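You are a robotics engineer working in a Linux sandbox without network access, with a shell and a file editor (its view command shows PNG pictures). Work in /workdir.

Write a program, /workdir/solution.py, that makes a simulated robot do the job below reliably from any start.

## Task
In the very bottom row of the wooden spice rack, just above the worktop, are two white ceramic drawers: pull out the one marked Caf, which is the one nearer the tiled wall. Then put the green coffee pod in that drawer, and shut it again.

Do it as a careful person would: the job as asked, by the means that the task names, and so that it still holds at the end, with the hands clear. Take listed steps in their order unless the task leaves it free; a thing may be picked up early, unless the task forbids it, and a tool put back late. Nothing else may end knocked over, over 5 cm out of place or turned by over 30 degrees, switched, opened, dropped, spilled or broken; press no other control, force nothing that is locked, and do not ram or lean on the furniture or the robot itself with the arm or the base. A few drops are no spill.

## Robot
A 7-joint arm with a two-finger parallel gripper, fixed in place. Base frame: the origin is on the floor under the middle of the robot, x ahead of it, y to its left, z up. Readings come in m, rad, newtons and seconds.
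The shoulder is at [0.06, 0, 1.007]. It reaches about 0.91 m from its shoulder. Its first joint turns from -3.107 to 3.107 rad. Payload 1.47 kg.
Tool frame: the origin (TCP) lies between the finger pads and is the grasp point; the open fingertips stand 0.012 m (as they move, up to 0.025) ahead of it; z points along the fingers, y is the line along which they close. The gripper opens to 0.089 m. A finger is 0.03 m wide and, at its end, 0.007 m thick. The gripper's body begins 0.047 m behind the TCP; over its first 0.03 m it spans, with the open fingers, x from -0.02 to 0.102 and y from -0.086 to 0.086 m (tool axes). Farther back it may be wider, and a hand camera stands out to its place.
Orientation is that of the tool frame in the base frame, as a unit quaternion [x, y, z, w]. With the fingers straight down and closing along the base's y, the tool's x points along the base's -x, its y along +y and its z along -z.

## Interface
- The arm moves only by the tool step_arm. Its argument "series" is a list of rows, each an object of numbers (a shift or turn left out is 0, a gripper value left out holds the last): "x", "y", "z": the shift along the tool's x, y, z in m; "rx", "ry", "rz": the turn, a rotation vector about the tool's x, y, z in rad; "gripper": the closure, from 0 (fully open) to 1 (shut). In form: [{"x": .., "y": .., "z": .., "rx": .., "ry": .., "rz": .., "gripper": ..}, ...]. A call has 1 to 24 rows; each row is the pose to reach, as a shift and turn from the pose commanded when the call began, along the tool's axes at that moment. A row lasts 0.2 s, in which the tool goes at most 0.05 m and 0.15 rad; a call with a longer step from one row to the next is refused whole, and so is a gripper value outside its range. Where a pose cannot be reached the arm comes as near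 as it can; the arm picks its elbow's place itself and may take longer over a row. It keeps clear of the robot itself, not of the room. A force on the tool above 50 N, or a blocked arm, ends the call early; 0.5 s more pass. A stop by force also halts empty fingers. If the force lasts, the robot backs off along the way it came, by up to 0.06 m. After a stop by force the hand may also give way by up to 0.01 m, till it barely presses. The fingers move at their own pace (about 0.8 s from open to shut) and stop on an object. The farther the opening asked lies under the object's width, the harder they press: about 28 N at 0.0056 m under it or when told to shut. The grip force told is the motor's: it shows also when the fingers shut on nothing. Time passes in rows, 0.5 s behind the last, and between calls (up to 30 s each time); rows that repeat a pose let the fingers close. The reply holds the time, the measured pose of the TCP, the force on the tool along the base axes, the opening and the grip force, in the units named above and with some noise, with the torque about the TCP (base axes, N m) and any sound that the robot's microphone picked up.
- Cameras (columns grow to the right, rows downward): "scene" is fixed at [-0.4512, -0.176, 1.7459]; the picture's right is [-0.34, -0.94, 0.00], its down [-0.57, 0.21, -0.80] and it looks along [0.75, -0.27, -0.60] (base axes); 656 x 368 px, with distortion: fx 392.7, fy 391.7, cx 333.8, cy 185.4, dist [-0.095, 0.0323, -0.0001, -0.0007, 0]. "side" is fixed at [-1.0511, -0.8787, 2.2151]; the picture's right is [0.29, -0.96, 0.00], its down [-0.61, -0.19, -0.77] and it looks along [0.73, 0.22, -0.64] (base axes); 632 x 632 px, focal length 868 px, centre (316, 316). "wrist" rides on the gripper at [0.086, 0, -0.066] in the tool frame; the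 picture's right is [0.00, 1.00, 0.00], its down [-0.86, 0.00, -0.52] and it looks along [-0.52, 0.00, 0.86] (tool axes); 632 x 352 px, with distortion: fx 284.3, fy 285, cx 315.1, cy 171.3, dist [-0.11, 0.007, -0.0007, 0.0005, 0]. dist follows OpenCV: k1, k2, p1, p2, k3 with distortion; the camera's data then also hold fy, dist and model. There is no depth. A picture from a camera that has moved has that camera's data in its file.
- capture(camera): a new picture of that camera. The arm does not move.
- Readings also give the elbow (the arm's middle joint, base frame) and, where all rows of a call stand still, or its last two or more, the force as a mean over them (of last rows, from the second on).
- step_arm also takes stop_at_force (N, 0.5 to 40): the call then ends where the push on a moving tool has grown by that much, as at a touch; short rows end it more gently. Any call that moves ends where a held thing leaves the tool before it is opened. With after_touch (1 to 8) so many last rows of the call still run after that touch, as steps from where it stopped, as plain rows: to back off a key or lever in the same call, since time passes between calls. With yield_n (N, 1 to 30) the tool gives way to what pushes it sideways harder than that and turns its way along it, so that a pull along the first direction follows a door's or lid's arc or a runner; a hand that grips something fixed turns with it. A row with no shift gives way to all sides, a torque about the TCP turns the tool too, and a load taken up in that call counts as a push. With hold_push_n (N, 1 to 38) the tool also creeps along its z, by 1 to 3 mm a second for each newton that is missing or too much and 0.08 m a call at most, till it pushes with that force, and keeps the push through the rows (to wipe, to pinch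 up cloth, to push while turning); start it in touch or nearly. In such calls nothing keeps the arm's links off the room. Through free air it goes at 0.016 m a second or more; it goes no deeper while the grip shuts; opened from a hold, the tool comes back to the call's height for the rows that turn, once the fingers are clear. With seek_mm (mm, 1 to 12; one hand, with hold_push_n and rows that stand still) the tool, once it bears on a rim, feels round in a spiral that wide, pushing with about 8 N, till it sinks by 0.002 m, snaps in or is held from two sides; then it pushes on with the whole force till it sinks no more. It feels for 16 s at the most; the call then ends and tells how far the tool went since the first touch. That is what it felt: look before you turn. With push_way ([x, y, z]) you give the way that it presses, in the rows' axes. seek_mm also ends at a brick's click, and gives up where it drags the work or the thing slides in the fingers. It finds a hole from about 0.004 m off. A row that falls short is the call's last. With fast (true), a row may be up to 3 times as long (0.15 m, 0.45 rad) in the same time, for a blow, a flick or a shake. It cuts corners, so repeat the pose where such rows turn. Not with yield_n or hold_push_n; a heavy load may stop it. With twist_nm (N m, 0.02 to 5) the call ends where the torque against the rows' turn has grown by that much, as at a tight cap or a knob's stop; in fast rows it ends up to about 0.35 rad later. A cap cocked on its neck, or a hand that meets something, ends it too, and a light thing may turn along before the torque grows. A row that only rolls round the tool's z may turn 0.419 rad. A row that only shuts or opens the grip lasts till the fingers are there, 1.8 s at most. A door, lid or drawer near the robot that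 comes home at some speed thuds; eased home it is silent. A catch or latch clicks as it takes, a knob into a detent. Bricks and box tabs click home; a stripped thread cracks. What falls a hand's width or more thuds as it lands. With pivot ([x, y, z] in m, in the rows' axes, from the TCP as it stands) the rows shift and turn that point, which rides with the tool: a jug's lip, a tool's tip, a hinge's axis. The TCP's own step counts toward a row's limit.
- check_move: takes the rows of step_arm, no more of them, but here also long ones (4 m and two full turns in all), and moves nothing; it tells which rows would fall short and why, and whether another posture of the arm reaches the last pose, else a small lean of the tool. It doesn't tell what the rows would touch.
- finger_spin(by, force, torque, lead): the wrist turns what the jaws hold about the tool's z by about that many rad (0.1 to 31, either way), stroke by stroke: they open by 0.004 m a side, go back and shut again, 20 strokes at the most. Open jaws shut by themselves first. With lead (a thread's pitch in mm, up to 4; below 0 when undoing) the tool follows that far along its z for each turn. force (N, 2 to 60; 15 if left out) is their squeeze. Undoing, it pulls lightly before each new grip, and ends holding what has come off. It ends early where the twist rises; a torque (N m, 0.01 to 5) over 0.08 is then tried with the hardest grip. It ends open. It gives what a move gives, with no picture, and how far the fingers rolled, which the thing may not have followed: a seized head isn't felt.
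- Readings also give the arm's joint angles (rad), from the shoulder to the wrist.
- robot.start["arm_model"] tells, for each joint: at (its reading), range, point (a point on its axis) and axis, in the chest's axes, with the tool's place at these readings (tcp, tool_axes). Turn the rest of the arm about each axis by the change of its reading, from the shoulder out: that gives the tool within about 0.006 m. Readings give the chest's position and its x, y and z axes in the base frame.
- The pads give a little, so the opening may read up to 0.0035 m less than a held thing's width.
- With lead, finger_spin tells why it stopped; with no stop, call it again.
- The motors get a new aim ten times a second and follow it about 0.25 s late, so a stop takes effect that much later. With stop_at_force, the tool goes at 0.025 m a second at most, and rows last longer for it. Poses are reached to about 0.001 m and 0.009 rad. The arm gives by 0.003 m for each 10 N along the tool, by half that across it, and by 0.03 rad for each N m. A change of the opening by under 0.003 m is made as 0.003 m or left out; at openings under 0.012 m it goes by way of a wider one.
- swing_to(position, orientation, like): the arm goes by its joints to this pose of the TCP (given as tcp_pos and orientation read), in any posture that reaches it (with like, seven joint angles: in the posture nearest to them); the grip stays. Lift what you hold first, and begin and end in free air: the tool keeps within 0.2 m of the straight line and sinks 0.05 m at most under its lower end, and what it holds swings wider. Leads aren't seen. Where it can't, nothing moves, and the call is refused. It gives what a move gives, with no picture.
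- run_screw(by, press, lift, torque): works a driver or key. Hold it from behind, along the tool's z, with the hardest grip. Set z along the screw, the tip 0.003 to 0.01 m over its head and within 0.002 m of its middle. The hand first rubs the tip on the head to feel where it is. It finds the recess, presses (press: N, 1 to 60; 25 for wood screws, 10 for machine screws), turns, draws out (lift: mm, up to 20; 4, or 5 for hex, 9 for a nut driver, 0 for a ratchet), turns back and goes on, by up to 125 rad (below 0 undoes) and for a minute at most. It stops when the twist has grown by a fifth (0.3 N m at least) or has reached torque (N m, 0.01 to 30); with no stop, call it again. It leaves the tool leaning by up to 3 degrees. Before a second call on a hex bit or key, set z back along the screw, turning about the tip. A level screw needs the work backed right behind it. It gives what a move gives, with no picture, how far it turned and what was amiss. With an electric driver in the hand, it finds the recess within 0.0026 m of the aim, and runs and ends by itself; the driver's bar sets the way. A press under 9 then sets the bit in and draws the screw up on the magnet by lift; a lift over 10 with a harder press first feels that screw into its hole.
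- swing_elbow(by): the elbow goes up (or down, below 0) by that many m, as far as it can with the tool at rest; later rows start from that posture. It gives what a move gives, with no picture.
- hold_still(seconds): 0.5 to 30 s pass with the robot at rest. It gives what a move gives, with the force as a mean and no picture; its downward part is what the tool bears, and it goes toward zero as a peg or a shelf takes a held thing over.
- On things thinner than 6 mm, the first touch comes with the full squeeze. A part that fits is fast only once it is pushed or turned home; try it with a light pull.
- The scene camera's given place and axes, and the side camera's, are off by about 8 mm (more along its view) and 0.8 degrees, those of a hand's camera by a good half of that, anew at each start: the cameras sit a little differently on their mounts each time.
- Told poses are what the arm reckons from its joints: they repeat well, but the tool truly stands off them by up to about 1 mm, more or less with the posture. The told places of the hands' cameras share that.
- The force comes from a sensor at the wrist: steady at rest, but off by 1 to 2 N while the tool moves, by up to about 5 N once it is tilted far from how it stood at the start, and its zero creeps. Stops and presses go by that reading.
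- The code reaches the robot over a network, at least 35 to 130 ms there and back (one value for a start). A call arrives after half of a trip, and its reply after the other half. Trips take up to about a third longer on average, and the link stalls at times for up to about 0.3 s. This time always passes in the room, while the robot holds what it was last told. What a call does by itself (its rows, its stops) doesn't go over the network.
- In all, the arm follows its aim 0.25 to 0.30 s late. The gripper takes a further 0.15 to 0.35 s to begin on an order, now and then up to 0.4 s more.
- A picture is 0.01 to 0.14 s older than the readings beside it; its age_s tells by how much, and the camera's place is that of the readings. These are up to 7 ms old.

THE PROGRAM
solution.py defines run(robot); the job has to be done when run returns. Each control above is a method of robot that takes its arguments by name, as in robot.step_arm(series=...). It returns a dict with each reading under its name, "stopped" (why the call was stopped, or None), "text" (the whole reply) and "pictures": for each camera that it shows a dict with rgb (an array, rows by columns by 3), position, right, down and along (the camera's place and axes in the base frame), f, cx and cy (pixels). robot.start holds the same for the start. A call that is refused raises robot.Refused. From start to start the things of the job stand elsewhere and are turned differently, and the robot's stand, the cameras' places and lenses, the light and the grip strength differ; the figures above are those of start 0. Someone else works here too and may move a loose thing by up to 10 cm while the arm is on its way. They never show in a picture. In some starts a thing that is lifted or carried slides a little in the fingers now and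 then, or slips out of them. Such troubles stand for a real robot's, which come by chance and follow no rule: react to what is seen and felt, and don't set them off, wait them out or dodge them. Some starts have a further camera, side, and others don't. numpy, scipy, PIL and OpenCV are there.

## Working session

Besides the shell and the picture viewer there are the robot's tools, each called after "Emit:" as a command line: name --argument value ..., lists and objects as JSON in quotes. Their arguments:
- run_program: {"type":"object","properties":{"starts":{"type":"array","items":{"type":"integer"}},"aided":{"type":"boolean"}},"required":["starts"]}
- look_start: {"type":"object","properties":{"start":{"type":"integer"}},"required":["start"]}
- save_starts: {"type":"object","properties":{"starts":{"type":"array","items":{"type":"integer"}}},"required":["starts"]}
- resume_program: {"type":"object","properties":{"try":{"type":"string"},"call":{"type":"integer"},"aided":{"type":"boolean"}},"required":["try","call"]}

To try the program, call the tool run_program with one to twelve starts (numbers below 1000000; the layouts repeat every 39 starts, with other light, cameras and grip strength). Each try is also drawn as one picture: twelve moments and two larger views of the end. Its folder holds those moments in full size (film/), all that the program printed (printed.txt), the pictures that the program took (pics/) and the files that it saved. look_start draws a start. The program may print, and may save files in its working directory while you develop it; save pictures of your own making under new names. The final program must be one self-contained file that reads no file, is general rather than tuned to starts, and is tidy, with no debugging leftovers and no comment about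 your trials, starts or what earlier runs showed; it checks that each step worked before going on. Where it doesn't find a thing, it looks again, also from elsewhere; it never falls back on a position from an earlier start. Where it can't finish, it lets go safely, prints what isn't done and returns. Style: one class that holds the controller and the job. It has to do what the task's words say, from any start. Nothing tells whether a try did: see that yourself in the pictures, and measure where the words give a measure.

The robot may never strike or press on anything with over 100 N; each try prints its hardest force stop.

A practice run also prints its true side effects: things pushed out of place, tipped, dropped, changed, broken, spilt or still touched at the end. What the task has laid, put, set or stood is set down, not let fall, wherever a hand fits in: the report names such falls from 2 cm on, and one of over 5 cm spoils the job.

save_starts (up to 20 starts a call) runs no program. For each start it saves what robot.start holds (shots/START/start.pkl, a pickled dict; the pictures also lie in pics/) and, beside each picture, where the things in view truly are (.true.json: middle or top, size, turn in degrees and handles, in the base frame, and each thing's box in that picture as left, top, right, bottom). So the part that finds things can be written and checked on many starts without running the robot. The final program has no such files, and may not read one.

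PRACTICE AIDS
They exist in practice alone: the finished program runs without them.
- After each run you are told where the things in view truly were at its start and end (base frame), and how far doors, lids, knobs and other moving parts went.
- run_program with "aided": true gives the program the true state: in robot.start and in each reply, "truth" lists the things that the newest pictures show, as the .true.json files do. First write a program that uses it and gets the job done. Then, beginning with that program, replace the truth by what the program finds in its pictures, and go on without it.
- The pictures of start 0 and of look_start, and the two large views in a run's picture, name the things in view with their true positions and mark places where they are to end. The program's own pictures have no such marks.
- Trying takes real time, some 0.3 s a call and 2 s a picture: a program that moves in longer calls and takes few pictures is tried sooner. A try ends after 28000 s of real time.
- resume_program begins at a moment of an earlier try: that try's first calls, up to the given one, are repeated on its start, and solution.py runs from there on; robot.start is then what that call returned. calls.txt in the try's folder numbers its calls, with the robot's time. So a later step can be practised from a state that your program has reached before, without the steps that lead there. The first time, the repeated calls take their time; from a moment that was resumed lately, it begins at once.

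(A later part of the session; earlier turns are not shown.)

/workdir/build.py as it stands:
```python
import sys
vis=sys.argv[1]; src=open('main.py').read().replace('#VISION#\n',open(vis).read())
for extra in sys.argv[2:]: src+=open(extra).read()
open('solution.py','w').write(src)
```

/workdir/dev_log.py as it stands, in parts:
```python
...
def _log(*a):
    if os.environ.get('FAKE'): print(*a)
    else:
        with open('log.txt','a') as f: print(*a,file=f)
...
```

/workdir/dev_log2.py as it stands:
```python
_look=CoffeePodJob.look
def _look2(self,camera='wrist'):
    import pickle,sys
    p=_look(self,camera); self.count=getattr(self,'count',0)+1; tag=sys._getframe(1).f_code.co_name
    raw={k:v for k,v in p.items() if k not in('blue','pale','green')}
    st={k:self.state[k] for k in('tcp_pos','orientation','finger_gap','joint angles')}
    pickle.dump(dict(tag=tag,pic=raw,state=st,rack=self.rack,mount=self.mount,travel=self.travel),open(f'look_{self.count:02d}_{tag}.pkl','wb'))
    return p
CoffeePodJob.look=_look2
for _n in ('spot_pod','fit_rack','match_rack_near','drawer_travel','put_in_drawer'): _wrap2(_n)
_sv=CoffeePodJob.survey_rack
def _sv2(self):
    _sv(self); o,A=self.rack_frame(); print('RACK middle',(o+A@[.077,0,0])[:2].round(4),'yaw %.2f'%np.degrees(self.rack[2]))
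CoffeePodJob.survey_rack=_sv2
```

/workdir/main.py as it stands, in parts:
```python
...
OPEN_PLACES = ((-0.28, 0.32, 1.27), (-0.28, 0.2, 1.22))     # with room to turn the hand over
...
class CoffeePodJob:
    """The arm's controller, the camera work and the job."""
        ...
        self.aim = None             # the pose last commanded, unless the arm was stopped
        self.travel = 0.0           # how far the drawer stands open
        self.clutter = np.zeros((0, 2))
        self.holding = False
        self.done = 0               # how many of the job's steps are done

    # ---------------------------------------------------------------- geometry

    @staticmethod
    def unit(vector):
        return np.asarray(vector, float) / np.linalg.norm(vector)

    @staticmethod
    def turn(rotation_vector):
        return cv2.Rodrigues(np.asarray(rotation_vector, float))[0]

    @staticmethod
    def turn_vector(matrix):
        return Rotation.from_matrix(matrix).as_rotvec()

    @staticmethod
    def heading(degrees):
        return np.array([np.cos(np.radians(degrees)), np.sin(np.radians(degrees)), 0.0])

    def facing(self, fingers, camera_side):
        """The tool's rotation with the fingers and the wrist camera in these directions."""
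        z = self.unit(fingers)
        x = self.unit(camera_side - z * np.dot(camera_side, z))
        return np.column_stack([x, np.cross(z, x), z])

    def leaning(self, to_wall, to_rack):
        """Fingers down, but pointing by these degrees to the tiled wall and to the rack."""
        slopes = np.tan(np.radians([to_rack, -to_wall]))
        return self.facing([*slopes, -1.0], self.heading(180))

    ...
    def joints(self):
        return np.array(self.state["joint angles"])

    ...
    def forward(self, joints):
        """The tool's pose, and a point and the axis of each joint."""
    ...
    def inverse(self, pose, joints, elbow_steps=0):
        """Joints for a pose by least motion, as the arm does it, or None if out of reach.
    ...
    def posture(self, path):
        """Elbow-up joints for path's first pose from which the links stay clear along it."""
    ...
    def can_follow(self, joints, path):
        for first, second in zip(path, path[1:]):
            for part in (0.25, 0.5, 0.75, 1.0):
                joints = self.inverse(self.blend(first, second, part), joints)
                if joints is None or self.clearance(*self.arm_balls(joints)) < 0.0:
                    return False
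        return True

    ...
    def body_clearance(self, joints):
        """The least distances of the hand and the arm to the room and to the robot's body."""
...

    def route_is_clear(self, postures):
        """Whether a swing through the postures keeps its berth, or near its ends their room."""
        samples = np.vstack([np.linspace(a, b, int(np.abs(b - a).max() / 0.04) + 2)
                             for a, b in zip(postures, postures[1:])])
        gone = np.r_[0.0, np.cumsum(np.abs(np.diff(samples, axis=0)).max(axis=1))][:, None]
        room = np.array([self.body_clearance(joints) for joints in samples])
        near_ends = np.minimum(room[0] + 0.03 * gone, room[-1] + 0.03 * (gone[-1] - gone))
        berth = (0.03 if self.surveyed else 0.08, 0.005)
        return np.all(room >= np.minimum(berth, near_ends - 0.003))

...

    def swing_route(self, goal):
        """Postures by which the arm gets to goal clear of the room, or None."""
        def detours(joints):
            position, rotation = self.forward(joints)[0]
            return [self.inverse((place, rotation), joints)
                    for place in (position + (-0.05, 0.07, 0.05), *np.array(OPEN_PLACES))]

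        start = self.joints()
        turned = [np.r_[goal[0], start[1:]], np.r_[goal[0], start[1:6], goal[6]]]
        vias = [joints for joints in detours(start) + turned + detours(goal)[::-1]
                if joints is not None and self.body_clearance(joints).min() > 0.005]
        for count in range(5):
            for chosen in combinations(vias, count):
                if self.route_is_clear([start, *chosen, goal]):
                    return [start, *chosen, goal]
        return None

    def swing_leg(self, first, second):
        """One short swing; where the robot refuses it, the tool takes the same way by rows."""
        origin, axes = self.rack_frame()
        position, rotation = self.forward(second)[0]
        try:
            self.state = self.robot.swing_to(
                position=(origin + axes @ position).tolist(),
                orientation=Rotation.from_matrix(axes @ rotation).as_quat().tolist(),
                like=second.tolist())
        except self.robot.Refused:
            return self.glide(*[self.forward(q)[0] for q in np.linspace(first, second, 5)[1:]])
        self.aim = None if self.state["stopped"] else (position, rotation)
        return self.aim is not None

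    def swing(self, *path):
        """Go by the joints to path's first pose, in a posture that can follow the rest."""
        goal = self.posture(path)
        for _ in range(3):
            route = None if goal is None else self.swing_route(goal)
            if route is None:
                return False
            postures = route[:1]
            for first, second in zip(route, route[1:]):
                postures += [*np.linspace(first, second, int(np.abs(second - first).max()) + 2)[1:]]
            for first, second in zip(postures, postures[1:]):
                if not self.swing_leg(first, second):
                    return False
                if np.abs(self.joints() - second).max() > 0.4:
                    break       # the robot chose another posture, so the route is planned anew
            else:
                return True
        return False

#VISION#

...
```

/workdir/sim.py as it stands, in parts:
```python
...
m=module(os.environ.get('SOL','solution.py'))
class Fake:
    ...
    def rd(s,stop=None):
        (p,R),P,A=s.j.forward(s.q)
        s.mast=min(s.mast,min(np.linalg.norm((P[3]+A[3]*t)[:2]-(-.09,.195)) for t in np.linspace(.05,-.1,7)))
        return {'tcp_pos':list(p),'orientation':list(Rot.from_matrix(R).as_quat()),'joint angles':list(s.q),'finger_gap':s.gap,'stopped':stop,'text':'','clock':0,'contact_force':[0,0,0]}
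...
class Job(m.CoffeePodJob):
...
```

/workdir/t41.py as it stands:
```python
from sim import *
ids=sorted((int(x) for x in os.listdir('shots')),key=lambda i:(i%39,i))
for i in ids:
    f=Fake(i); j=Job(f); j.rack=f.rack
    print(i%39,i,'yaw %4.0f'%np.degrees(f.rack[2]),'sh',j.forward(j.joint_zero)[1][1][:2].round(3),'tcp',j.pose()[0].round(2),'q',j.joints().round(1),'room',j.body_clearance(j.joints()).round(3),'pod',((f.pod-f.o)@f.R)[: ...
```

```bash
cd /workdir && python3 - <<'E'
s=open('main.py').read()
old=s[s.index("    def swing_route(self, goal):"):s.index("    def swing_leg(")]
new='''    def detours(self, start, goal):
        """Lists of postures to go by: first through open places, then scattered at random."""
        def moved_out(joints):
            position, rotation = self.forward(joints)[0]
            return [self.inverse((place, rotation), joints)
                    for place in (position + (-0.05, 0.07, 0.05), *np.array(OPEN_PLACES))]

        def free(joints):
            return joints is not None and self.body_clearance(joints).min() > 0.005

        turned = [np.r_[goal[0], start[1:]], np.r_[goal[0], start[1:6], goal[6]]]
        vias = list(filter(free, moved_out(start) + turned + moved_out(goal)[::-1]))
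        for count in range(5):
            yield from combinations(vias, count)
        random, (low, high) = np.random.default_rng(0), self.joint_range.T
        for count in np.repeat((1, 2, 3), 300):
            shares = np.sort(random.uniform(size=(count, 7)), axis=0)
            vias = np.clip(start + shares * (goal - start) + random.normal(0.0, 0.25, (count, 7)),
                           low + 0.1, high - 0.1)
            if all(map(free, vias)):
                yield vias

    def swing_route(self, goal):
        """Postures, at most 1 rad apart, by which the arm gets to goal untouched, or None."""
        start = self.joints()
        for vias in self.detours(start, goal):
            if self.route_is_clear([start, *vias, goal]):
                return self.subdivide([start, *vias, goal], 1.0)
        return None

'''
s=s.replace(old,new)
old=s[s.index("    def route_is_clear("):s.index("        gone = np.r_[0.0")]
new='''    @staticmethod
    def subdivide(postures, step):
        return np.vstack([postures[0]] + [np.linspace(a, b, int(np.abs(b - a).max() / step) + 2)[1:]
                                          for a, b in zip(postures, postures[1:])])

    def route_is_clear(self, postures):
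        """Whether a swing through the postures keeps its berth, or near its ends their room."""
        samples = self.subdivide(postures, 0.04)
'''
s=s.replace(old,new)
old=s[s.index("    def swing(self, *path):"):s.index("#VISION#")]
new='''    def swing(self, *path):
        """Go by the joints to path's first pose, in a posture that can follow the rest."""
        goal = self.posture(path)
        for _ in range(4):
            route = None if goal is None else self.swing_route(goal)
            if route is None:
                return False
            for leg, (first, second) in enumerate(zip(route, route[1:]), 1):
                if not self.swing_leg(first, second):
                    return False
                strayed = np.abs(self.joints() - second).max() > 0.4
                if strayed:
                    break       # the robot chose another posture, so the rest is planned anew
            if leg == len(route) - 1 and (not strayed or self.can_follow(self.joints(), path)):
                return True
        return False

'''
s=s.replace(old,new)
open('main.py','w').write(s)
E
cat > t42.py <<'E'
"""random start postures: is the first swing routed?"""
from sim import *
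rng=np.random.default_rng(int(sys.argv[1])); n=int(sys.argv[2])
stands=[((-.212,.75),0),((-.362,.6),0),((-.262,.7),0),((-.279,.657),45),((-.272,.64),90),((-.23,.657),45),((-.322,.69),90),((-.28,.707),45),((-.465,.657),135),((-.465,.657),135),((-.33,.658),45),((-.35,.657),135),((-.3,.7),180),((-.3,.65),-45),((-.35,.65),-90)]
bad=0;k=0;slow=0
while k<n:
    sh,yaw=stands[rng.integers(len(stands))]
    f=Fake(0,shoulder=np.array(sh),yaw=yaw); j=Job(f); j.rack=f.rack.copy()
    a=rng.uniform(-2.1,-.3); p=np.r_[np.array(sh)+rng.uniform(.26,.35)*np.array([np.cos(a),np.sin(a)]),rng.choice([1.32,1.32,1.35,1.23])]
    R=f.R.T@np.diag([-1,1,-1.])
    seed=np.array([rng.uniform(-3,3),rng.uniform(-.7,.7),rng.uniform(-2.6,2.6),1.1,rng.uniform(-.8,.8),2.3,rng.uniform(-2.7,2.7)])
    q=j.inverse((p,R),seed)
    if q is None or q[5]<1.5 or abs(q[1])>.9 or abs(q[4])>1.2 or j.body_clearance(q)[0]<.09 or j.body_clearance(q)[1]<-.005: continue
    k+=1; f.q=q; j.state=f.rd(); j.rack+=rng.normal(0,1,3)*(.015,.015,.03)
    views=((np.array([-0.17, 0.11, 1.21]), j.leaning(35, 30)),(np.array([-0.18, 0.15, 1.17]), j.facing(j.heading(-20), m.UP)),(np.array([-0.22, 0.17, 1.22]), j.leaning(25, 35)))
    res=[]
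    for v in views:
        t=time.time(); g=j.posture([v]); r=None if g is None else j.swing_route(g); res.append(('P' if g is None else 'R' if r is None else len(r),round(time.time()-t,1)))
        if r is not None: break
    if r is None: bad+=1
    if len(res)>1 or res[0][1]>1: print('BAD' if r is None else '   ',sh,yaw,q.round(1),j.body_clearance(q).round(3),res,flush=True)
print('bad',bad,'of',n)
E
python3 build.py vis_real.py && nproc && python3 sim.py 102 24 63 && timeout 550 python3 t42.py 0 100
```

```text
2
102 {} done 3 swings 32 rad 24 mast 0.130 z 1.094 cpu 2 []
24 {} done 3 swings 32 rad 24 mast 0.130 z 1.094 cpu 1 []
63 {} done 3 swings 31 rad 23 mast 0.130 z 1.094 cpu 1 []
    (-0.322, 0.69) 90 [-0.5  0.4  2.3  1.1 -0.4  2.3 -1.5] [0.148 0.105] [(6, 3.1)]
    (-0.35, 0.657) 135 [ 0.5  0.8  2.6  1.1 -0.9  2.7 -0.6] [0.173 0.05 ] [(6, 1.1)]
    (-0.35, 0.65) -90 [ 2.1 -0.7  0.7  1.   1.   2.6  0.3] [0.076 0.138] [('R', 21.7), (4, 0.0)]
BAD (-0.28, 0.707) 45 [ 2.3  0.5  3.   1.7 -0.1  1.9  2.2] [0.274 0.018] [('R', 8.5), ('R', 9.8), ('R', 8.9)]
BAD (-0.212, 0.75) 0 [ 2.5 -0.8  0.6  1.   0.9  2.6  0.7] [0.15  0.138] [('R', 17.2), ('R', 19.3), ('R', 17.9)]
BAD (-0.465, 0.657) 135 [-2.2  0.  -2.9  0.8  0.   2.4 -2. ] [0.284 0.067] [('R', 30.1), ('R', 22.8), ('R', 27.5)]
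    (-0.279, 0.657) 45 [-2.   0.4  2.5  1.2 -0.3  2.2 -2.7] [0.14 0.15] [(8, 3.7)]
BAD (-0.272, 0.64) 90 [-2.8  0.1 -3.   1.   0.   2.2 -2.6] [0.101 0.089] [('R', 17.5), ('R', 10.5), ('R', 15.7)]
BAD (-0.465, 0.657) 135 [-2.5 -0.8 -0.6  0.8 -1.2  2.7 -1. ] [0.192 0.099] [('R', 25.3), ('R', 23.2), ('R', 21.6)]
    (-0.35, 0.65) -90 [ 1.  -0.1  2.7  0.7  0.1  2.4  0.5] [0.142 0.05 ] [('R', 20.5), (5, 0.1)]
    (-0.35, 0.65) -90 [-0.4 -0.6 -0.9  1.  -0.7  2.4  1.4] [0.12  0.029] [('R', 8.5), ('R', 16.7), (6, 5.0)]
BAD (-0.465, 0.657) 135 [-2.5 -0.8 -0.6  1.  -0.9  2.6 -0.6] [0.218 0.047] [('R', 20.2), ('R', 19.2), ('R', 17.8)]
BAD (-0.272, 0.64) 90 [-3.   0.2 -2.8  1.1  0.1  2.2 -2.6] [0.149 0.073] [('R', 17.9), ('R', 10.7), ('R', 16.4)]
    (-0.262, 0.7) 0 [ 2.9 -0.8  0.6  0.9  1.1  2.7  1.2] [0.137 0.138] [('R', 13.7), (7, 0.3)]
BAD (-0.212, 0.75) 0 [ 1.8  0.2  3.   1.1 -0.   2.2  1.6] [0.23  0.087] [('R', 15.7), ('R', 22.2), ('R', 20.4)]
    (-0.23, 0.657) 45 [-1.5  0.7  2.5  1.  -0.8  2.5 -2.8] [0.112 0.137] [(6, 8.8)]
```

Emit:
save_starts --starts '[3924,3963,4002,4041,4080,4119,4158,4197,4236,4275,3905,3944,3983,4022,4061,3912,3951,3990,4029,4068]'

```text
shots/3924: start.pkl, pics/000_scene.true.json, pics/000_wrist.true.json, pics/000_side.true.json
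shots/3963: start.pkl, pics/000_scene.true.json, pics/000_wrist.true.json, pics/000_side.true.json
shots/4002: start.pkl, pics/000_scene.true.json, pics/000_wrist.true.json, pics/000_side.true.json
shots/4041: start.pkl, pics/000_scene.true.json, pics/000_wrist.true.json, pics/000_side.true.json
shots/4080: start.pkl, pics/000_scene.true.json, pics/000_wrist.true.json, pics/000_side.true.json
shots/4119: start.pkl, pics/000_scene.true.json, pics/000_wrist.true.json, pics/000_side.true.json
shots/4158: start.pkl, pics/000_scene.true.json, pics/000_wrist.true.json, pics/000_side.true.json
shots/4197: start.pkl, pics/000_scene.true.json, pics/000_wrist.true.json, pics/000_side.true.json
shots/4236: start.pkl, pics/000_scene.true.json, pics/000_wrist.true.json, pics/000_side.true.json
shots/4275: start.pkl, pics/000_scene.true.json, pics/000_wrist.true.json, pics/000_side.true.json
shots/3905: start.pkl, pics/000_scene.true.json, pics/000_wrist.true.json, pics/000_side.true.json
shots/3944: start.pkl, pics/000_scene.true.json, pics/000_wrist.true.json, pics/000_side.true.json
shots/3983: start.pkl, pics/000_scene.true.json, pics/000_wrist.true.json, pics/000_side.true.json
shots/4022: start.pkl, pics/000_scene.true.json, pics/000_wrist.true.json, pics/000_side.true.json
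shots/4061: start.pkl, pics/000_scene.true.json, pics/000_wrist.true.json, pics/000_side.true.json
shots/3912: start.pkl, pics/000_scene.true.json, pics/000_wrist.true.json, pics/000_side.true.json
shots/3951: start.pkl, pics/000_scene.true.json, pics/000_wrist.true.json, pics/000_side.true.json
shots/3990: start.pkl, pics/000_scene.true.json, pics/000_wrist.true.json, pics/000_side.true.json
shots/4029: start.pkl, pics/000_scene.true.json, pics/000_wrist.true.json, pics/000_side.true.json
shots/4068: start.pkl, pics/000_scene.true.json, pics/000_wrist.true.json, pics/000_side.true.json
```

```bash
cd /workdir && python3 t41.py | awk '$2>3000' && python3 sim.py 3924 3963 4002 4041 4080 4119 4158 4197 4236 4275 3905 3944 3983 4022 4061 3912 3951 3990 4029 4068
```

```text
5 3905 yaw   90 sh [-0.272  0.64 ] tcp [-0.06  0.46  1.32] q [ 0.8 -0.3  0.1  1.2  0.   2.2 -2.3] room [0.095 0.084] pod [-0.24  0.22]
5 3944 yaw   90 sh [-0.272  0.64 ] tcp [-0.31  0.38  1.32] q [ 1.7 -0.7 -0.6  1.2 -0.7  2.5 -2.4] room [0.235 0.137] pod [-0.24  0.22]
5 3983 yaw   90 sh [-0.272  0.64 ] tcp [-0.01  0.51  1.32] q [ 1.2 -0.2 -0.   1.2 -0.   2.2 -2. ] room [0.065 0.075] pod [-0.24  0.22]
5 4022 yaw   90 sh [-0.272  0.64 ] tcp [0.   0.53 1.34] q [ 1.2 -0.1  0.   1.   0.   2.3 -1.9] room [0.07 0.06] pod [-0.24  0.22]
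5 4061 yaw   90 sh [-0.272  0.64 ] tcp [-0.38  0.4   1.32] q [-0.7 -0.3  0.1  1.3  0.1  2.2  2.6] room [0.305 0.049] pod [-0.24  0.22]
12 3912 yaw   90 sh [-0.322  0.69 ] tcp [-0.1   0.52  1.32] q [ 0.9 -0.3  0.   1.2  0.   2.2 -2.2] room [0.149 0.089] pod [-0.38  0.23]
12 3951 yaw   90 sh [-0.322  0.69 ] tcp [-0.44  0.45  1.32] q [-0.7 -0.3  0.1  1.3  0.1  2.2  2.6] room [0.363 0.049] pod [-0.38  0.23]
12 3990 yaw   90 sh [-0.322  0.69 ] tcp [-0.11  0.51  1.32] q [ 0.8 -0.3  0.1  1.2  0.   2.2 -2.3] room [0.158 0.085] pod [-0.38  0.23]
12 4029 yaw   90 sh [-0.322  0.69 ] tcp [-0.24  0.44  1.32] q [ 1.2 -0.4 -0.5  1.3 -0.2  2.2 -2.5] room [0.246 0.152] pod [-0.38  0.23]
12 4068 yaw   90 sh [-0.322  0.69 ] tcp [-0.42  0.45  1.32] q [-0.6 -0.3  0.1  1.3  0.1  2.2  2.7] room [0.363 0.05 ] pod [-0.38  0.23]
24 3924 yaw  135 sh [-0.465  0.657] tcp [-0.22  0.45  1.34] q [ 0.3  0.3  2.   0.9 -0.5  2.4 -1.1] room [0.217 0.023] pod [-0.43  0.34]
24 3963 yaw  135 sh [-0.465  0.657] tcp [-0.46  0.38  1.32] q [ 0.8 -0.3 -0.   1.2 -0.   2.2 -2.3] room [0.363 0.093] pod [-0.43  0.34]
24 4002 yaw  135 sh [-0.465  0.657] tcp [-0.14  0.43  1.32] q [ 1.7  0.2  0.1  0.6 -0.   2.3 -1.4] room [ 0.142 -0.031] pod [-0.43  0.34]
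24 4041 yaw  135 sh [-0.464  0.657] tcp [-0.2   0.47  1.32] q [ 0.6  0.6  2.3  1.  -0.7  2.4 -0.8] room [0.213 0.016] pod [-0.43  0.34]
24 4080 yaw  135 sh [-0.465  0.657] tcp [-0.33  0.32  1.32] q [ 1.2  0.  -0.   0.9  0.   2.2 -2. ] room [0.255 0.066] pod [-0.43  0.34]
24 4119 yaw  135 sh [-0.465  0.657] tcp [-0.31  0.33  1.32] q [ 1.3  0.  -0.1  0.9  0.   2.2 -1.9] room [0.231 0.058] pod [-0.43  0.34]
24 4158 yaw  135 sh [-0.465  0.657] tcp [-0.36  0.39  1.32] q [ 1.1 -0.2  0.   1.2  0.   2.2 -2. ] room [0.296 0.065] pod [-0.43  0.34]
24 4197 yaw  135 sh [-0.465  0.657] tcp [-0.49  0.31  1.32] q [ 0.7 -0.1  0.   1.   0.   2.2 -2.4] room [0.328 0.086] pod [-0.43  0.34]
24 4236 yaw  135 sh [-0.464  0.657] tcp [-0.3   0.4   1.32] q [ 1.3 -0.2  0.1  1.2  0.   2.2 -1.8] room [0.247 0.033] pod [-0.43  0.34]
24 4275 yaw  135 sh [-0.465  0.657] tcp [-0.46  0.31  1.32] q [ 0.8 -0.  -0.   1.   0.   2.2 -2.3] room [0.324 0.083] pod [-0.43  0.34]
3924 {} done 3 swings 33 rad 25 mast 0.130 z 1.094 cpu 2 []
3963 {} done 3 swings 32 rad 24 mast 0.130 z 1.094 cpu 1 []
4002 {} done 3 swings 32 rad 24 mast 0.126 z 1.094 cpu 1 []
4041 {} done 3 swings 32 rad 24 mast 0.130 z 1.094 cpu 2 []
4080 {} done 3 swings 31 rad 24 mast 0.130 z 1.094 cpu 1 []
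4119 {} done 3 swings 31 rad 24 mast 0.130 z 1.094 cpu 1 []
4158 {} done 3 swings 31 rad 24 mast 0.130 z 1.094 cpu 1 []
4197 {} done 3 swings 32 rad 24 mast 0.130 z 1.094 cpu 1 []
4236 {} done 3 swings 31 rad 23 mast 0.130 z 1.094 cpu 1 []
4275 {} done 3 swings 32 rad 24 mast 0.130 z 1.094 cpu 1 []
3905 {} done 3 swings 29 rad 21 mast 0.165 z 1.076 cpu 1 []
3944 {} done 3 swings 29 rad 21 mast 0.165 z 1.076 cpu 1 []
3983 {} done 3 swings 29 rad 21 mast 0.165 z 1.076 cpu 1 []
4022 {} done 3 swings 29 rad 20 mast 0.165 z 1.076 cpu 8 []
4061 {} done 3 swings 25 rad 17 mast 0.165 z 1.076 cpu 1 []
3912 {} done 3 swings 30 rad 22 mast 0.191 z 1.077 cpu 1 []
3951 {} done 3 swings 26 rad 18 mast 0.189 z 1.077 cpu 1 []
3990 {} done 3 swings 30 rad 22 mast 0.191 z 1.077 cpu 1 []
4029 {} done 3 swings 30 rad 21 mast 0.191 z 1.077 cpu 1 []
4068 {} done 3 swings 26 rad 18 mast 0.186 z 1.077 cpu 1 []
```

```bash
cd /workdir && cat >> dev_log2.py <<'E'
_leg=CoffeePodJob.swing_leg
def _leg2(self,a,b):
    r=_leg(self,a,b); d=np.abs(self.joints()-b).max(); _log('   leg',b.round(2),self.joints().round(2),'dev %.2f'%d,r)
    if d>0.4: print('! strayed',self.state['clock'],b.round(1),self.joints().round(1))
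    return r
CoffeePodJob.swing_leg=_leg2
E
python3 build.py vis_real.py dev_log.py dev_log2.py
```

```text
(no output)
```

Emit:
run_program --starts '[102,3924,4002,4022,3983,63]'

```text
start 102: the program ran to its end; ended at 153 s after 95 calls; force stops 0; side effects: none; picture: runs/022_start102/film.png
truly, at the start (base frame, m): ceramic drawer marked Caf middle [0.142, 0.848, 1.069], slid to 0.0 (shut 0.0, open 0.085); coffee pod middle [0.257, 0.247, 0.932], turned -57.0 degrees; spice jar middle [0.015, 0.686, 1.182], turned 41.0 degrees; ceramic drawer marked Cumin middle [0.002, 0.707, 1.413], slid to 0.0 (shut 0.0, open 0.085); spice jar middle [-0.024, 0.721, 1.182], turned 42.0 degrees; spice jar middle [0.055, 0.731, 1.182], turned 40.0 degrees
truly, at the end (base frame, m): ceramic drawer marked Caf middle [0.142, 0.847, 1.069], slid to 0.0002 (shut 0.0, open 0.085); coffee pod middle [0.141, 0.883, 1.047], turned -88.0 degrees; spice jar middle [0.015, 0.686, 1.182], turned 41.0 degrees; spice jar middle [0.055, 0.731, 1.182], turned 40.0 degrees; spice jar middle [0.104, 0.774, 1.182], turned 40.0 degrees; spice jar middle [-0.024, 0.721, 1.182], turned 42.0 degrees; ceramic drawer marked Th middle [0.029, 0.735, 1.069], slid to 0.0 (shut 0.0, open 0.085); spice jar middle [0.149, 0.82, 1.182], turned 33.0 degrees; dishwasher tablet middle [0.441, 0.512, 0.928], turned -53.0 degrees; spice jar middle [0.023, 0.769, 1.182], turned 58.0 degrees; spice jar middle [0.066, 0.812, 1.182], turned 37.0 degrees; dishwasher tablet middle [0.487, 0.494, 0.928], turned -34.0 degrees; ceramic drawer marked Cumin middle [0.002, 0.707, 1.413], slid to 0.0 (shut 0.0, open 0.085); spice jar middle [0.187, 0.865, 1.182], turned 32.0 degrees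; ceramic drawer marked Sauge middle [0.057, 0.762, 1.413], slid to 0.0 (shut 0.0, open 0.085); dishwasher tablet middle [0.505, 0.448, 0.928], turned -52.0 degrees
truly, parts that move: ceramic drawer marked Caf slides from 0 (shut) to 85 (open) mm: 0 at the start, 0 to 85 on the way, 0.2 at the end; ceramic drawer marked Cumin slides from 0 (shut) to 85 (open) mm: 0 at the start, 0 to 0 on the way, 0 at the end; ceramic drawer marked Th slides from 0 (shut) to 85 (open) mm: 0 at the start, 0 to 0 on the way, 0 at the end; ceramic drawer marked Sauge slides from 0 (shut) to 85 (open) mm: 0 at the start, 0 to 0 on the way, 0 at the end; ceramic drawer marked Tilleul slides from 0 (shut) to 85 (open) mm: 0 at the start, 0 to 0 on the way, 0 at the end; plate drawer slides from 0 (shut) to 410 (open) mm: 0 at the start, 0 to 0 on the way, 0 at the end
RACK middle [0.1408 0.8465] yaw 134.98

start 3924: the program ran to its end; ended at 156 s after 98 calls; force stops 0; side effects: none; picture: runs/022_start3924/film.png
truly, at the start (base frame, m): ceramic drawer marked Caf middle [0.142, 0.847, 1.069], slid to 0.0 (shut 0.0, open 0.085); coffee pod middle [0.257, 0.247, 0.932], turned -57.0 degrees; ceramic drawer marked Cumin middle [0.002, 0.707, 1.413], slid to 0.0 (shut 0.0, open 0.085); spice jar middle [0.015, 0.686, 1.182], turned 41.0 degrees; spice jar middle [-0.024, 0.721, 1.182], turned 42.0 degrees; spice jar middle [0.055, 0.731, 1.182], turned 40.0 degrees
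truly, at the end (base frame, m): ceramic drawer marked Caf middle [0.142, 0.847, 1.069], slid to 0.0 (shut 0.0, open 0.085); coffee pod middle [0.16, 0.895, 1.047], turned -40.0 degrees; spice jar middle [0.015, 0.686, 1.182], turned 41.0 degrees; spice jar middle [0.055, 0.731, 1.182], turned 40.0 degrees; spice jar middle [0.104, 0.774, 1.182], turned 40.0 degrees; ceramic drawer marked Th middle [0.029, 0.735, 1.069], slid to 0.0 (shut 0.0, open 0.085); spice jar middle [-0.024, 0.721, 1.182], turned 42.0 degrees; spice jar middle [0.149, 0.82, 1.182], turned 32.0 degrees; dishwasher tablet middle [0.441, 0.512, 0.928], turned -53.0 degrees; spice jar middle [0.023, 0.769, 1.182], turned 58.0 degrees; spice jar middle [0.066, 0.812, 1.182], turned 37.0 degrees; dishwasher tablet middle [0.487, 0.494, 0.928], turned -34.0 degrees; ceramic drawer marked Cumin middle [0.002, 0.707, 1.413], slid to 0.0 (shut 0.0, open 0.085); spice jar middle [0.187, 0.865, 1.182], turned 32.0 degrees; dishwasher tablet middle [0.505, 0.448, 0.928], turned -52.0 degrees; ceramic drawer marked Sauge middle [0.057, 0.762, 1.413], slid to 0.0 (shut 0.0, open 0.085)
truly, parts that move: ceramic drawer marked Caf slides from 0 (shut) to 85 (open) mm: 0 at the start, 0 to 85 on the way, 0 at the end; ceramic drawer marked Cumin slides from 0 (shut) to 85 (open) mm: 0 at the start, 0 to 0 on the way, 0 at the end; ceramic drawer marked Th slides from 0 (shut) to 85 (open) mm: 0 at the start, 0 to 0 on the way, 0 at the end; ceramic drawer marked Sauge slides from 0 (shut) to 85 (open) mm: 0 at the start, 0 to 0 on the way, 0 at the end; ceramic drawer marked Tilleul slides from 0 (shut) to 85 (open) mm: 0 at the start, 0 to 0 on the way, 0 at the end; plate drawer slides from 0 (shut) to 410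 (open) mm: 0 at the start, 0 to 0 on the way, 0 at the end
RACK middle [0.1425 0.8471] yaw 135.15

start 4002: the program ran to its end; ended at 147 s after 95 calls; force stops 0; side effects: none; picture: runs/022_start4002/film.png
truly, at the start (base frame, m): ceramic drawer marked Caf middle [0.142, 0.847, 1.069], slid to 0.0 (shut 0.0, open 0.085); coffee pod middle [0.257, 0.247, 0.932], turned -57.0 degrees; spice jar middle [0.015, 0.686, 1.182], turned 41.0 degrees; ceramic drawer marked Cumin middle [0.002, 0.707, 1.413], slid to 0.0 (shut 0.0, open 0.085); spice jar middle [-0.024, 0.721, 1.182], turned 42.0 degrees; spice jar middle [0.055, 0.731, 1.182], turned 40.0 degrees; ceramic drawer marked Sauge middle [0.057, 0.762, 1.413], slid to 0.0 (shut 0.0, open 0.085); microwave timer dial middle [-0.243, 0.697, 1.351], turned to -0.0 degrees (shut 0.0, open 300.0); spice jar middle [0.023, 0.769, 1.182], turned 58.0 degrees; ceramic drawer marked Sel middle [0.029, 0.735, 1.534], slid to 0.0 (shut 0.0, open 0.085); microwave power dial middle [-0.243, 0.697, 1.466], turned to 180.0 degrees (shut 0.0, open 180.0); spice jar middle [0.104, 0.774, 1.182], turned 40.0 degrees; ceramic drawer marked Th middle [0.029, 0.735, 1.069], slid to 0.0 (shut 0.0, open 0.085); spice jar middle [0.066, 0.812, 1.182], turned 37.0 degrees
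truly, at the end (base frame, m): ceramic drawer marked Caf middle [0.142, 0.847, 1.069], slid to -0.0 (shut 0.0, open 0.085); coffee pod middle [0.166, 0.901, 1.052], turned -131.0 degrees; spice jar middle [0.015, 0.686, 1.182], turned 41.0 degrees; spice jar middle [0.055, 0.731, 1.182], turned 40.0 degrees; spice jar middle [0.104, 0.774, 1.182], turned 40.0 degrees; dishwasher tablet middle [0.441, 0.512, 0.928], turned -53.0 degrees; ceramic drawer marked Th middle [0.029, 0.735, 1.069], slid to 0.0 (shut 0.0, open 0.085); spice jar middle [-0.024, 0.721, 1.182], turned 42.0 degrees; spice jar middle [0.149, 0.82, 1.182], turned 32.0 degrees; spice jar middle [0.023, 0.769, 1.182], turned 58.0 degrees; spice jar middle [0.066, 0.812, 1.182], turned 37.0 degrees; dishwasher tablet middle [0.487, 0.494, 0.928], turned -34.0 degrees; ceramic drawer marked Cumin middle [0.002, 0.707, 1.413], slid to 0.0 (shut 0.0, open 0.085); spice jar middle [0.187, 0.865, 1.182], turned 32.0 degrees; dishwasher tablet middle [0.505, 0.448, 0.928], turned -52.0 degrees; ceramic drawer marked Sauge middle [0.057, 0.762, 1.413], slid to 0.0 (shut 0.0, open 0.085)
truly, parts that move: ceramic drawer marked Caf slides from 0 (shut) to 85 (open) mm: 0 at the start, 0 to 85 on the way, -0 at the end; ceramic drawer marked Cumin slides from 0 (shut) to 85 (open) mm: 0 at the start, 0 to 0 on the way, 0 at the end; ceramic drawer marked Sauge slides from 0 (shut) to 85 (open) mm: 0 at the start, 0 to 0 on the way, 0 at the end; microwave timer dial turns from 0 (shut) to 300 (open) degrees: -0 at the start, -0 to -0 on the way, -0 at the end; ceramic drawer marked Sel slides from 0 (shut) to 85 (open) mm: 0 at the start, 0 to 0 on the way, 0 at the end; microwave power dial turns from 0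 (shut) to 180 (open) degrees: 180 at the start, 180 to 180 on the way, 180 at the end; ceramic drawer marked Th slides from 0 (shut) to 85 (open) mm: 0 at the start, 0 to 0 on the way, 0 at the end; ceramic drawer marked Tilleul slides from 0 (shut) to 85 (open) mm: 0 at the start, 0 to 0 on the way, 0 at the end
RACK middle [0.1436 0.8461] yaw 135.14

start 4022: the program ran to its end; ended at 154 s after 89 calls; force stops 0; side effects: none; picture: runs/022_start4022/film.png
truly, at the start (base frame, m): ceramic drawer marked Caf middle [0.7, 0.349, 1.069], slid to 0.0 (shut 0.0, open 0.085); coffee pod middle [0.484, 0.032, 0.932], turned -1.0 degrees; microwave timer dial middle [0.32, 0.514, 1.351], turned to -0.0 degrees (shut 0.0, open 300.0); microwave power dial middle [0.32, 0.514, 1.466], turned to 180.0 degrees (shut 0.0, open 180.0); ceramic drawer marked Cumin middle [0.501, 0.349, 1.413], slid to 0.0 (shut 0.0, open 0.085); oven temperature dial middle [0.299, 0.538, 1.129], turned to 0.0 degrees (shut 0.0, open 260.0); spice jar middle [0.495, 0.325, 1.182], turned -4.0 degrees; spice jar middle [0.493, 0.377, 1.182], turned -3.0 degrees; spice jar middle [0.556, 0.328, 1.182], turned -5.0 degrees; ceramic drawer marked Sauge middle [0.58, 0.349, 1.413], slid to 0.0 (shut 0.0, open 0.085); ceramic drawer marked Sel middle [0.541, 0.349, 1.534], slid to 0.0 (shut 0.0, open 0.085); spice jar middle [0.56, 0.377, 1.182], turned 13.0 degrees
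truly, at the end (base frame, m): ceramic drawer marked Caf middle [0.7, 0.349, 1.069], slid to -0.0 (shut 0.0, open 0.085); coffee pod middle [0.744, 0.364, 1.047], turned -27.0 degrees; spice jar middle [0.495, 0.325, 1.182], turned -4.0 degrees; spice jar middle [0.556, 0.328, 1.182], turned -5.0 degrees; spice jar middle [0.621, 0.324, 1.182], turned -5.0 degrees; dishwasher tablet middle [0.652, -0.1, 0.928], turned -98.0 degrees; ceramic drawer marked Th middle [0.541, 0.349, 1.069], slid to 0.0 (shut 0.0, open 0.085); spice jar middle [0.493, 0.377, 1.182], turned -3.0 degrees; spice jar middle [0.685, 0.325, 1.182], turned -12.0 degrees; spice jar middle [0.56, 0.377, 1.182], turned 13.0 degrees; dishwasher tablet middle [0.672, -0.145, 0.928], turned -79.0 degrees; spice jar middle [0.621, 0.378, 1.182], turned -8.0 degrees; dishwasher tablet middle [0.652, -0.19, 0.928], turned -97.0 degrees; ceramic drawer marked Cumin middle [0.501, 0.349, 1.413], slid to 0.0 (shut 0.0, open 0.085); spice jar middle [0.744, 0.329, 1.182], turned -13.0 degrees; ceramic drawer marked Sauge middle [0.58, 0.349, 1.413], slid to 0.0 (shut 0.0, open 0.085)
truly, parts that move: ceramic drawer marked Caf slides from 0 (shut) to 85 (open) mm: 0 at the start, 0 to 85 on the way, -0 at the end; microwave timer dial turns from 0 (shut) to 300 (open) degrees: -0 at the start, -0 to -0 on the way, -0 at the end; microwave power dial turns from 0 (shut) to 180 (open) degrees: 180 at the start, 180 to 180 on the way, 180 at the end; ceramic drawer marked Cumin slides from 0 (shut) to 85 (open) mm: 0 at the start, 0 to 0 on the way, 0 at the end; oven temperature dial turns from 0 (shut) to 260 (open) degrees: 0 at the start, 0 to 0 on the way, 0 at the end; ceramic drawer marked Sauge slides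 from 0 (shut) to 85 (open) mm: 0 at the start, 0 to 0 on the way, 0 at the end; ceramic drawer marked Sel slides from 0 (shut) to 85 (open) mm: 0 at the start, 0 to 0 on the way, 0 at the end; ceramic drawer marked Riz slides from 0 (shut) to 85 (open) mm: 0 at the start, 0 to 0 on the way, 0 at the end
RACK middle [0.7013 0.3476] yaw 89.94
! strayed 116.7 [ 0.2 -0.9 -0.2  2.1  0.1  1.2  0.1] [-0.2 -0.8 -0.   2.1  0.4  1.3 -0.2]

start 3983: the program ran to its end; ended at 145 s after 90 calls; force stops 0; side effects: none; picture: runs/022_start3983/film.png
truly, at the start (base frame, m): ceramic drawer marked Caf middle [0.7, 0.349, 1.069], slid to 0.0 (shut 0.0, open 0.085); coffee pod middle [0.484, 0.032, 0.932], turned -1.0 degrees; microwave timer dial middle [0.32, 0.515, 1.351], turned to -0.0 degrees (shut 0.0, open 300.0); microwave power dial middle [0.32, 0.515, 1.466], turned to 180.0 degrees (shut 0.0, open 180.0); ceramic drawer marked Cumin middle [0.501, 0.349, 1.413], slid to 0.0 (shut 0.0, open 0.085); spice jar middle [0.495, 0.325, 1.182], turned -4.0 degrees; spice jar middle [0.493, 0.377, 1.182], turned -3.0 degrees; oven temperature dial middle [0.299, 0.538, 1.129], turned to 0.0 degrees (shut 0.0, open 260.0); spice jar middle [0.556, 0.328, 1.182], turned -5.0 degrees; ceramic drawer marked Sauge middle [0.579, 0.349, 1.413], slid to 0.0 (shut 0.0, open 0.085); spice jar middle [0.56, 0.377, 1.182], turned 13.0 degrees; ceramic drawer marked Sel middle [0.54, 0.349, 1.534], slid to 0.0 (shut 0.0, open 0.085); ceramic drawer marked Th middle [0.54, 0.349, 1.069], slid to 0.0 (shut 0.0, open 0.085)
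truly, at the end (base frame, m): ceramic drawer marked Caf middle [0.7, 0.349, 1.069], slid to 0.0 (shut 0.0, open 0.085); coffee pod middle [0.732, 0.36, 1.047], turned -19.0 degrees; spice jar middle [0.495, 0.325, 1.182], turned -4.0 degrees; spice jar middle [0.556, 0.328, 1.182], turned -5.0 degrees; spice jar middle [0.621, 0.324, 1.182], turned -5.0 degrees; dishwasher tablet middle [0.652, -0.1, 0.928], turned -98.0 degrees; spice jar middle [0.493, 0.377, 1.182], turned -3.0 degrees; ceramic drawer marked Th middle [0.54, 0.349, 1.069], slid to 0.0 (shut 0.0, open 0.085); spice jar middle [0.685, 0.325, 1.182], turned -12.0 degrees; spice jar middle [0.56, 0.377, 1.182], turned 13.0 degrees; spice jar middle [0.621, 0.378, 1.182], turned -8.0 degrees; dishwasher tablet middle [0.672, -0.145, 0.928], turned -79.0 degrees; ceramic drawer marked Cumin middle [0.501, 0.349, 1.413], slid to 0.0 (shut 0.0, open 0.085); dishwasher tablet middle [0.652, -0.19, 0.928], turned -97.0 degrees; spice jar middle [0.744, 0.329, 1.182], turned -13.0 degrees; ceramic drawer marked Sauge middle [0.579, 0.349, 1.413], slid to 0.0 (shut 0.0, open 0.085)
truly, parts that move: ceramic drawer marked Caf slides from 0 (shut) to 85 (open) mm: 0 at the start, 0 to 85 on the way, 0 at the end; microwave timer dial turns from 0 (shut) to 300 (open) degrees: -0 at the start, -0 to -0 on the way, -0 at the end; microwave power dial turns from 0 (shut) to 180 (open) degrees: 180 at the start, 180 to 180 on the way, 180 at the end; ceramic drawer marked Cumin slides from 0 (shut) to 85 (open) mm: 0 at the start, 0 to 0 on the way, 0 at the end; oven temperature dial turns from 0 (shut) to 260 (open) degrees: 0 at the start, 0 to 0 on the way, 0 at the end; ceramic drawer marked Sauge slides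 from 0 (shut) to 85 (open) mm: 0 at the start, 0 to 0 on the way, 0 at the end; ceramic drawer marked Sel slides from 0 (shut) to 85 (open) mm: 0 at the start, 0 to 0 on the way, 0 at the end; ceramic drawer marked Th slides from 0 (shut) to 85 (open) mm: 0 at the start, 0 to 0 on the way, 0 at the end
RACK middle [0.7007 0.3481] yaw 89.79
! strayed 107.8 [ 0.2 -0.9 -0.2  2.1  0.1  1.2  0.1] [-0.2 -0.8 -0.   2.1  0.4  1.3 -0.2]

start 63: the program ran to its end; ended at 148 s after 94 calls; force stops 0; side effects: none; picture: runs/022_start63/film.png
truly, at the start (base frame, m): ceramic drawer marked Caf middle [0.142, 0.847, 1.069], slid to 0.0 (shut 0.0, open 0.085); coffee pod middle [0.257, 0.247, 0.932], turned -57.0 degrees; spice jar middle [0.015, 0.686, 1.182], turned 41.0 degrees; ceramic drawer marked Cumin middle [0.002, 0.707, 1.413], slid to 0.0 (shut 0.0, open 0.085); spice jar middle [-0.024, 0.721, 1.182], turned 42.0 degrees; spice jar middle [0.055, 0.731, 1.182], turned 40.0 degrees
truly, at the end (base frame, m): ceramic drawer marked Caf middle [0.142, 0.847, 1.069], slid to 0.0003 (shut 0.0, open 0.085); coffee pod middle [0.171, 0.884, 1.052], turned -168.0 degrees; spice jar middle [0.015, 0.686, 1.182], turned 41.0 degrees; spice jar middle [0.055, 0.731, 1.182], turned 40.0 degrees; spice jar middle [0.104, 0.774, 1.182], turned 40.0 degrees; ceramic drawer marked Th middle [0.029, 0.735, 1.069], slid to 0.0 (shut 0.0, open 0.085); spice jar middle [-0.024, 0.721, 1.182], turned 42.0 degrees; spice jar middle [0.149, 0.82, 1.182], turned 32.0 degrees; dishwasher tablet middle [0.441, 0.512, 0.928], turned -53.0 degrees; spice jar middle [0.023, 0.769, 1.182], turned 58.0 degrees; spice jar middle [0.066, 0.812, 1.182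], turned 37.0 degrees; dishwasher tablet middle [0.487, 0.494, 0.928], turned -34.0 degrees; ceramic drawer marked Cumin middle [0.002, 0.707, 1.413], slid to 0.0 (shut 0.0, open 0.085); spice jar middle [0.187, 0.865, 1.182], turned 32.0 degrees; ceramic drawer marked Sauge middle [0.057, 0.762, 1.413], slid to 0.0 (shut 0.0, open 0.085); dishwasher tablet middle [0.505, 0.448, 0.928], turned -52.0 degrees
truly, parts that move: ceramic drawer marked Caf slides from 0 (shut) to 85 (open) mm: 0 at the start, 0 to 85 on the way, 0.3 at the end; ceramic drawer marked Cumin slides from 0 (shut) to 85 (open) mm: 0 at the start, 0 to 0 on the way, 0 at the end; ceramic drawer marked Sauge slides from 0 (shut) to 85 (open) mm: 0 at the start, 0 to 0 on the way, 0 at the end; ceramic drawer marked Th slides from 0 (shut) to 85 (open) mm: 0 at the start, 0 to 0 on the way, 0 at the end; ceramic drawer marked Sel slides from 0 (shut) to 85 (open) mm: 0 at the start, 0 to 0 on the way, 0 at the end; microwave timer dial turns from 0 (shut) to 300 (open) degrees: -0 at the start, -0 to -0 on the way, -0 at the end; ceramic drawer marked Tilleul slides from 0 (shut) to 85 (open) mm: 0 at the start, 0 to 0 on the way, 0 at the end; dishwasher program dial turns from 0 (shut) to 240 (open) degrees: 0 at the start, 0 to 0 on the way, 0 at the end
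RACK middle [0.1433 0.8487] yaw 135.03
```

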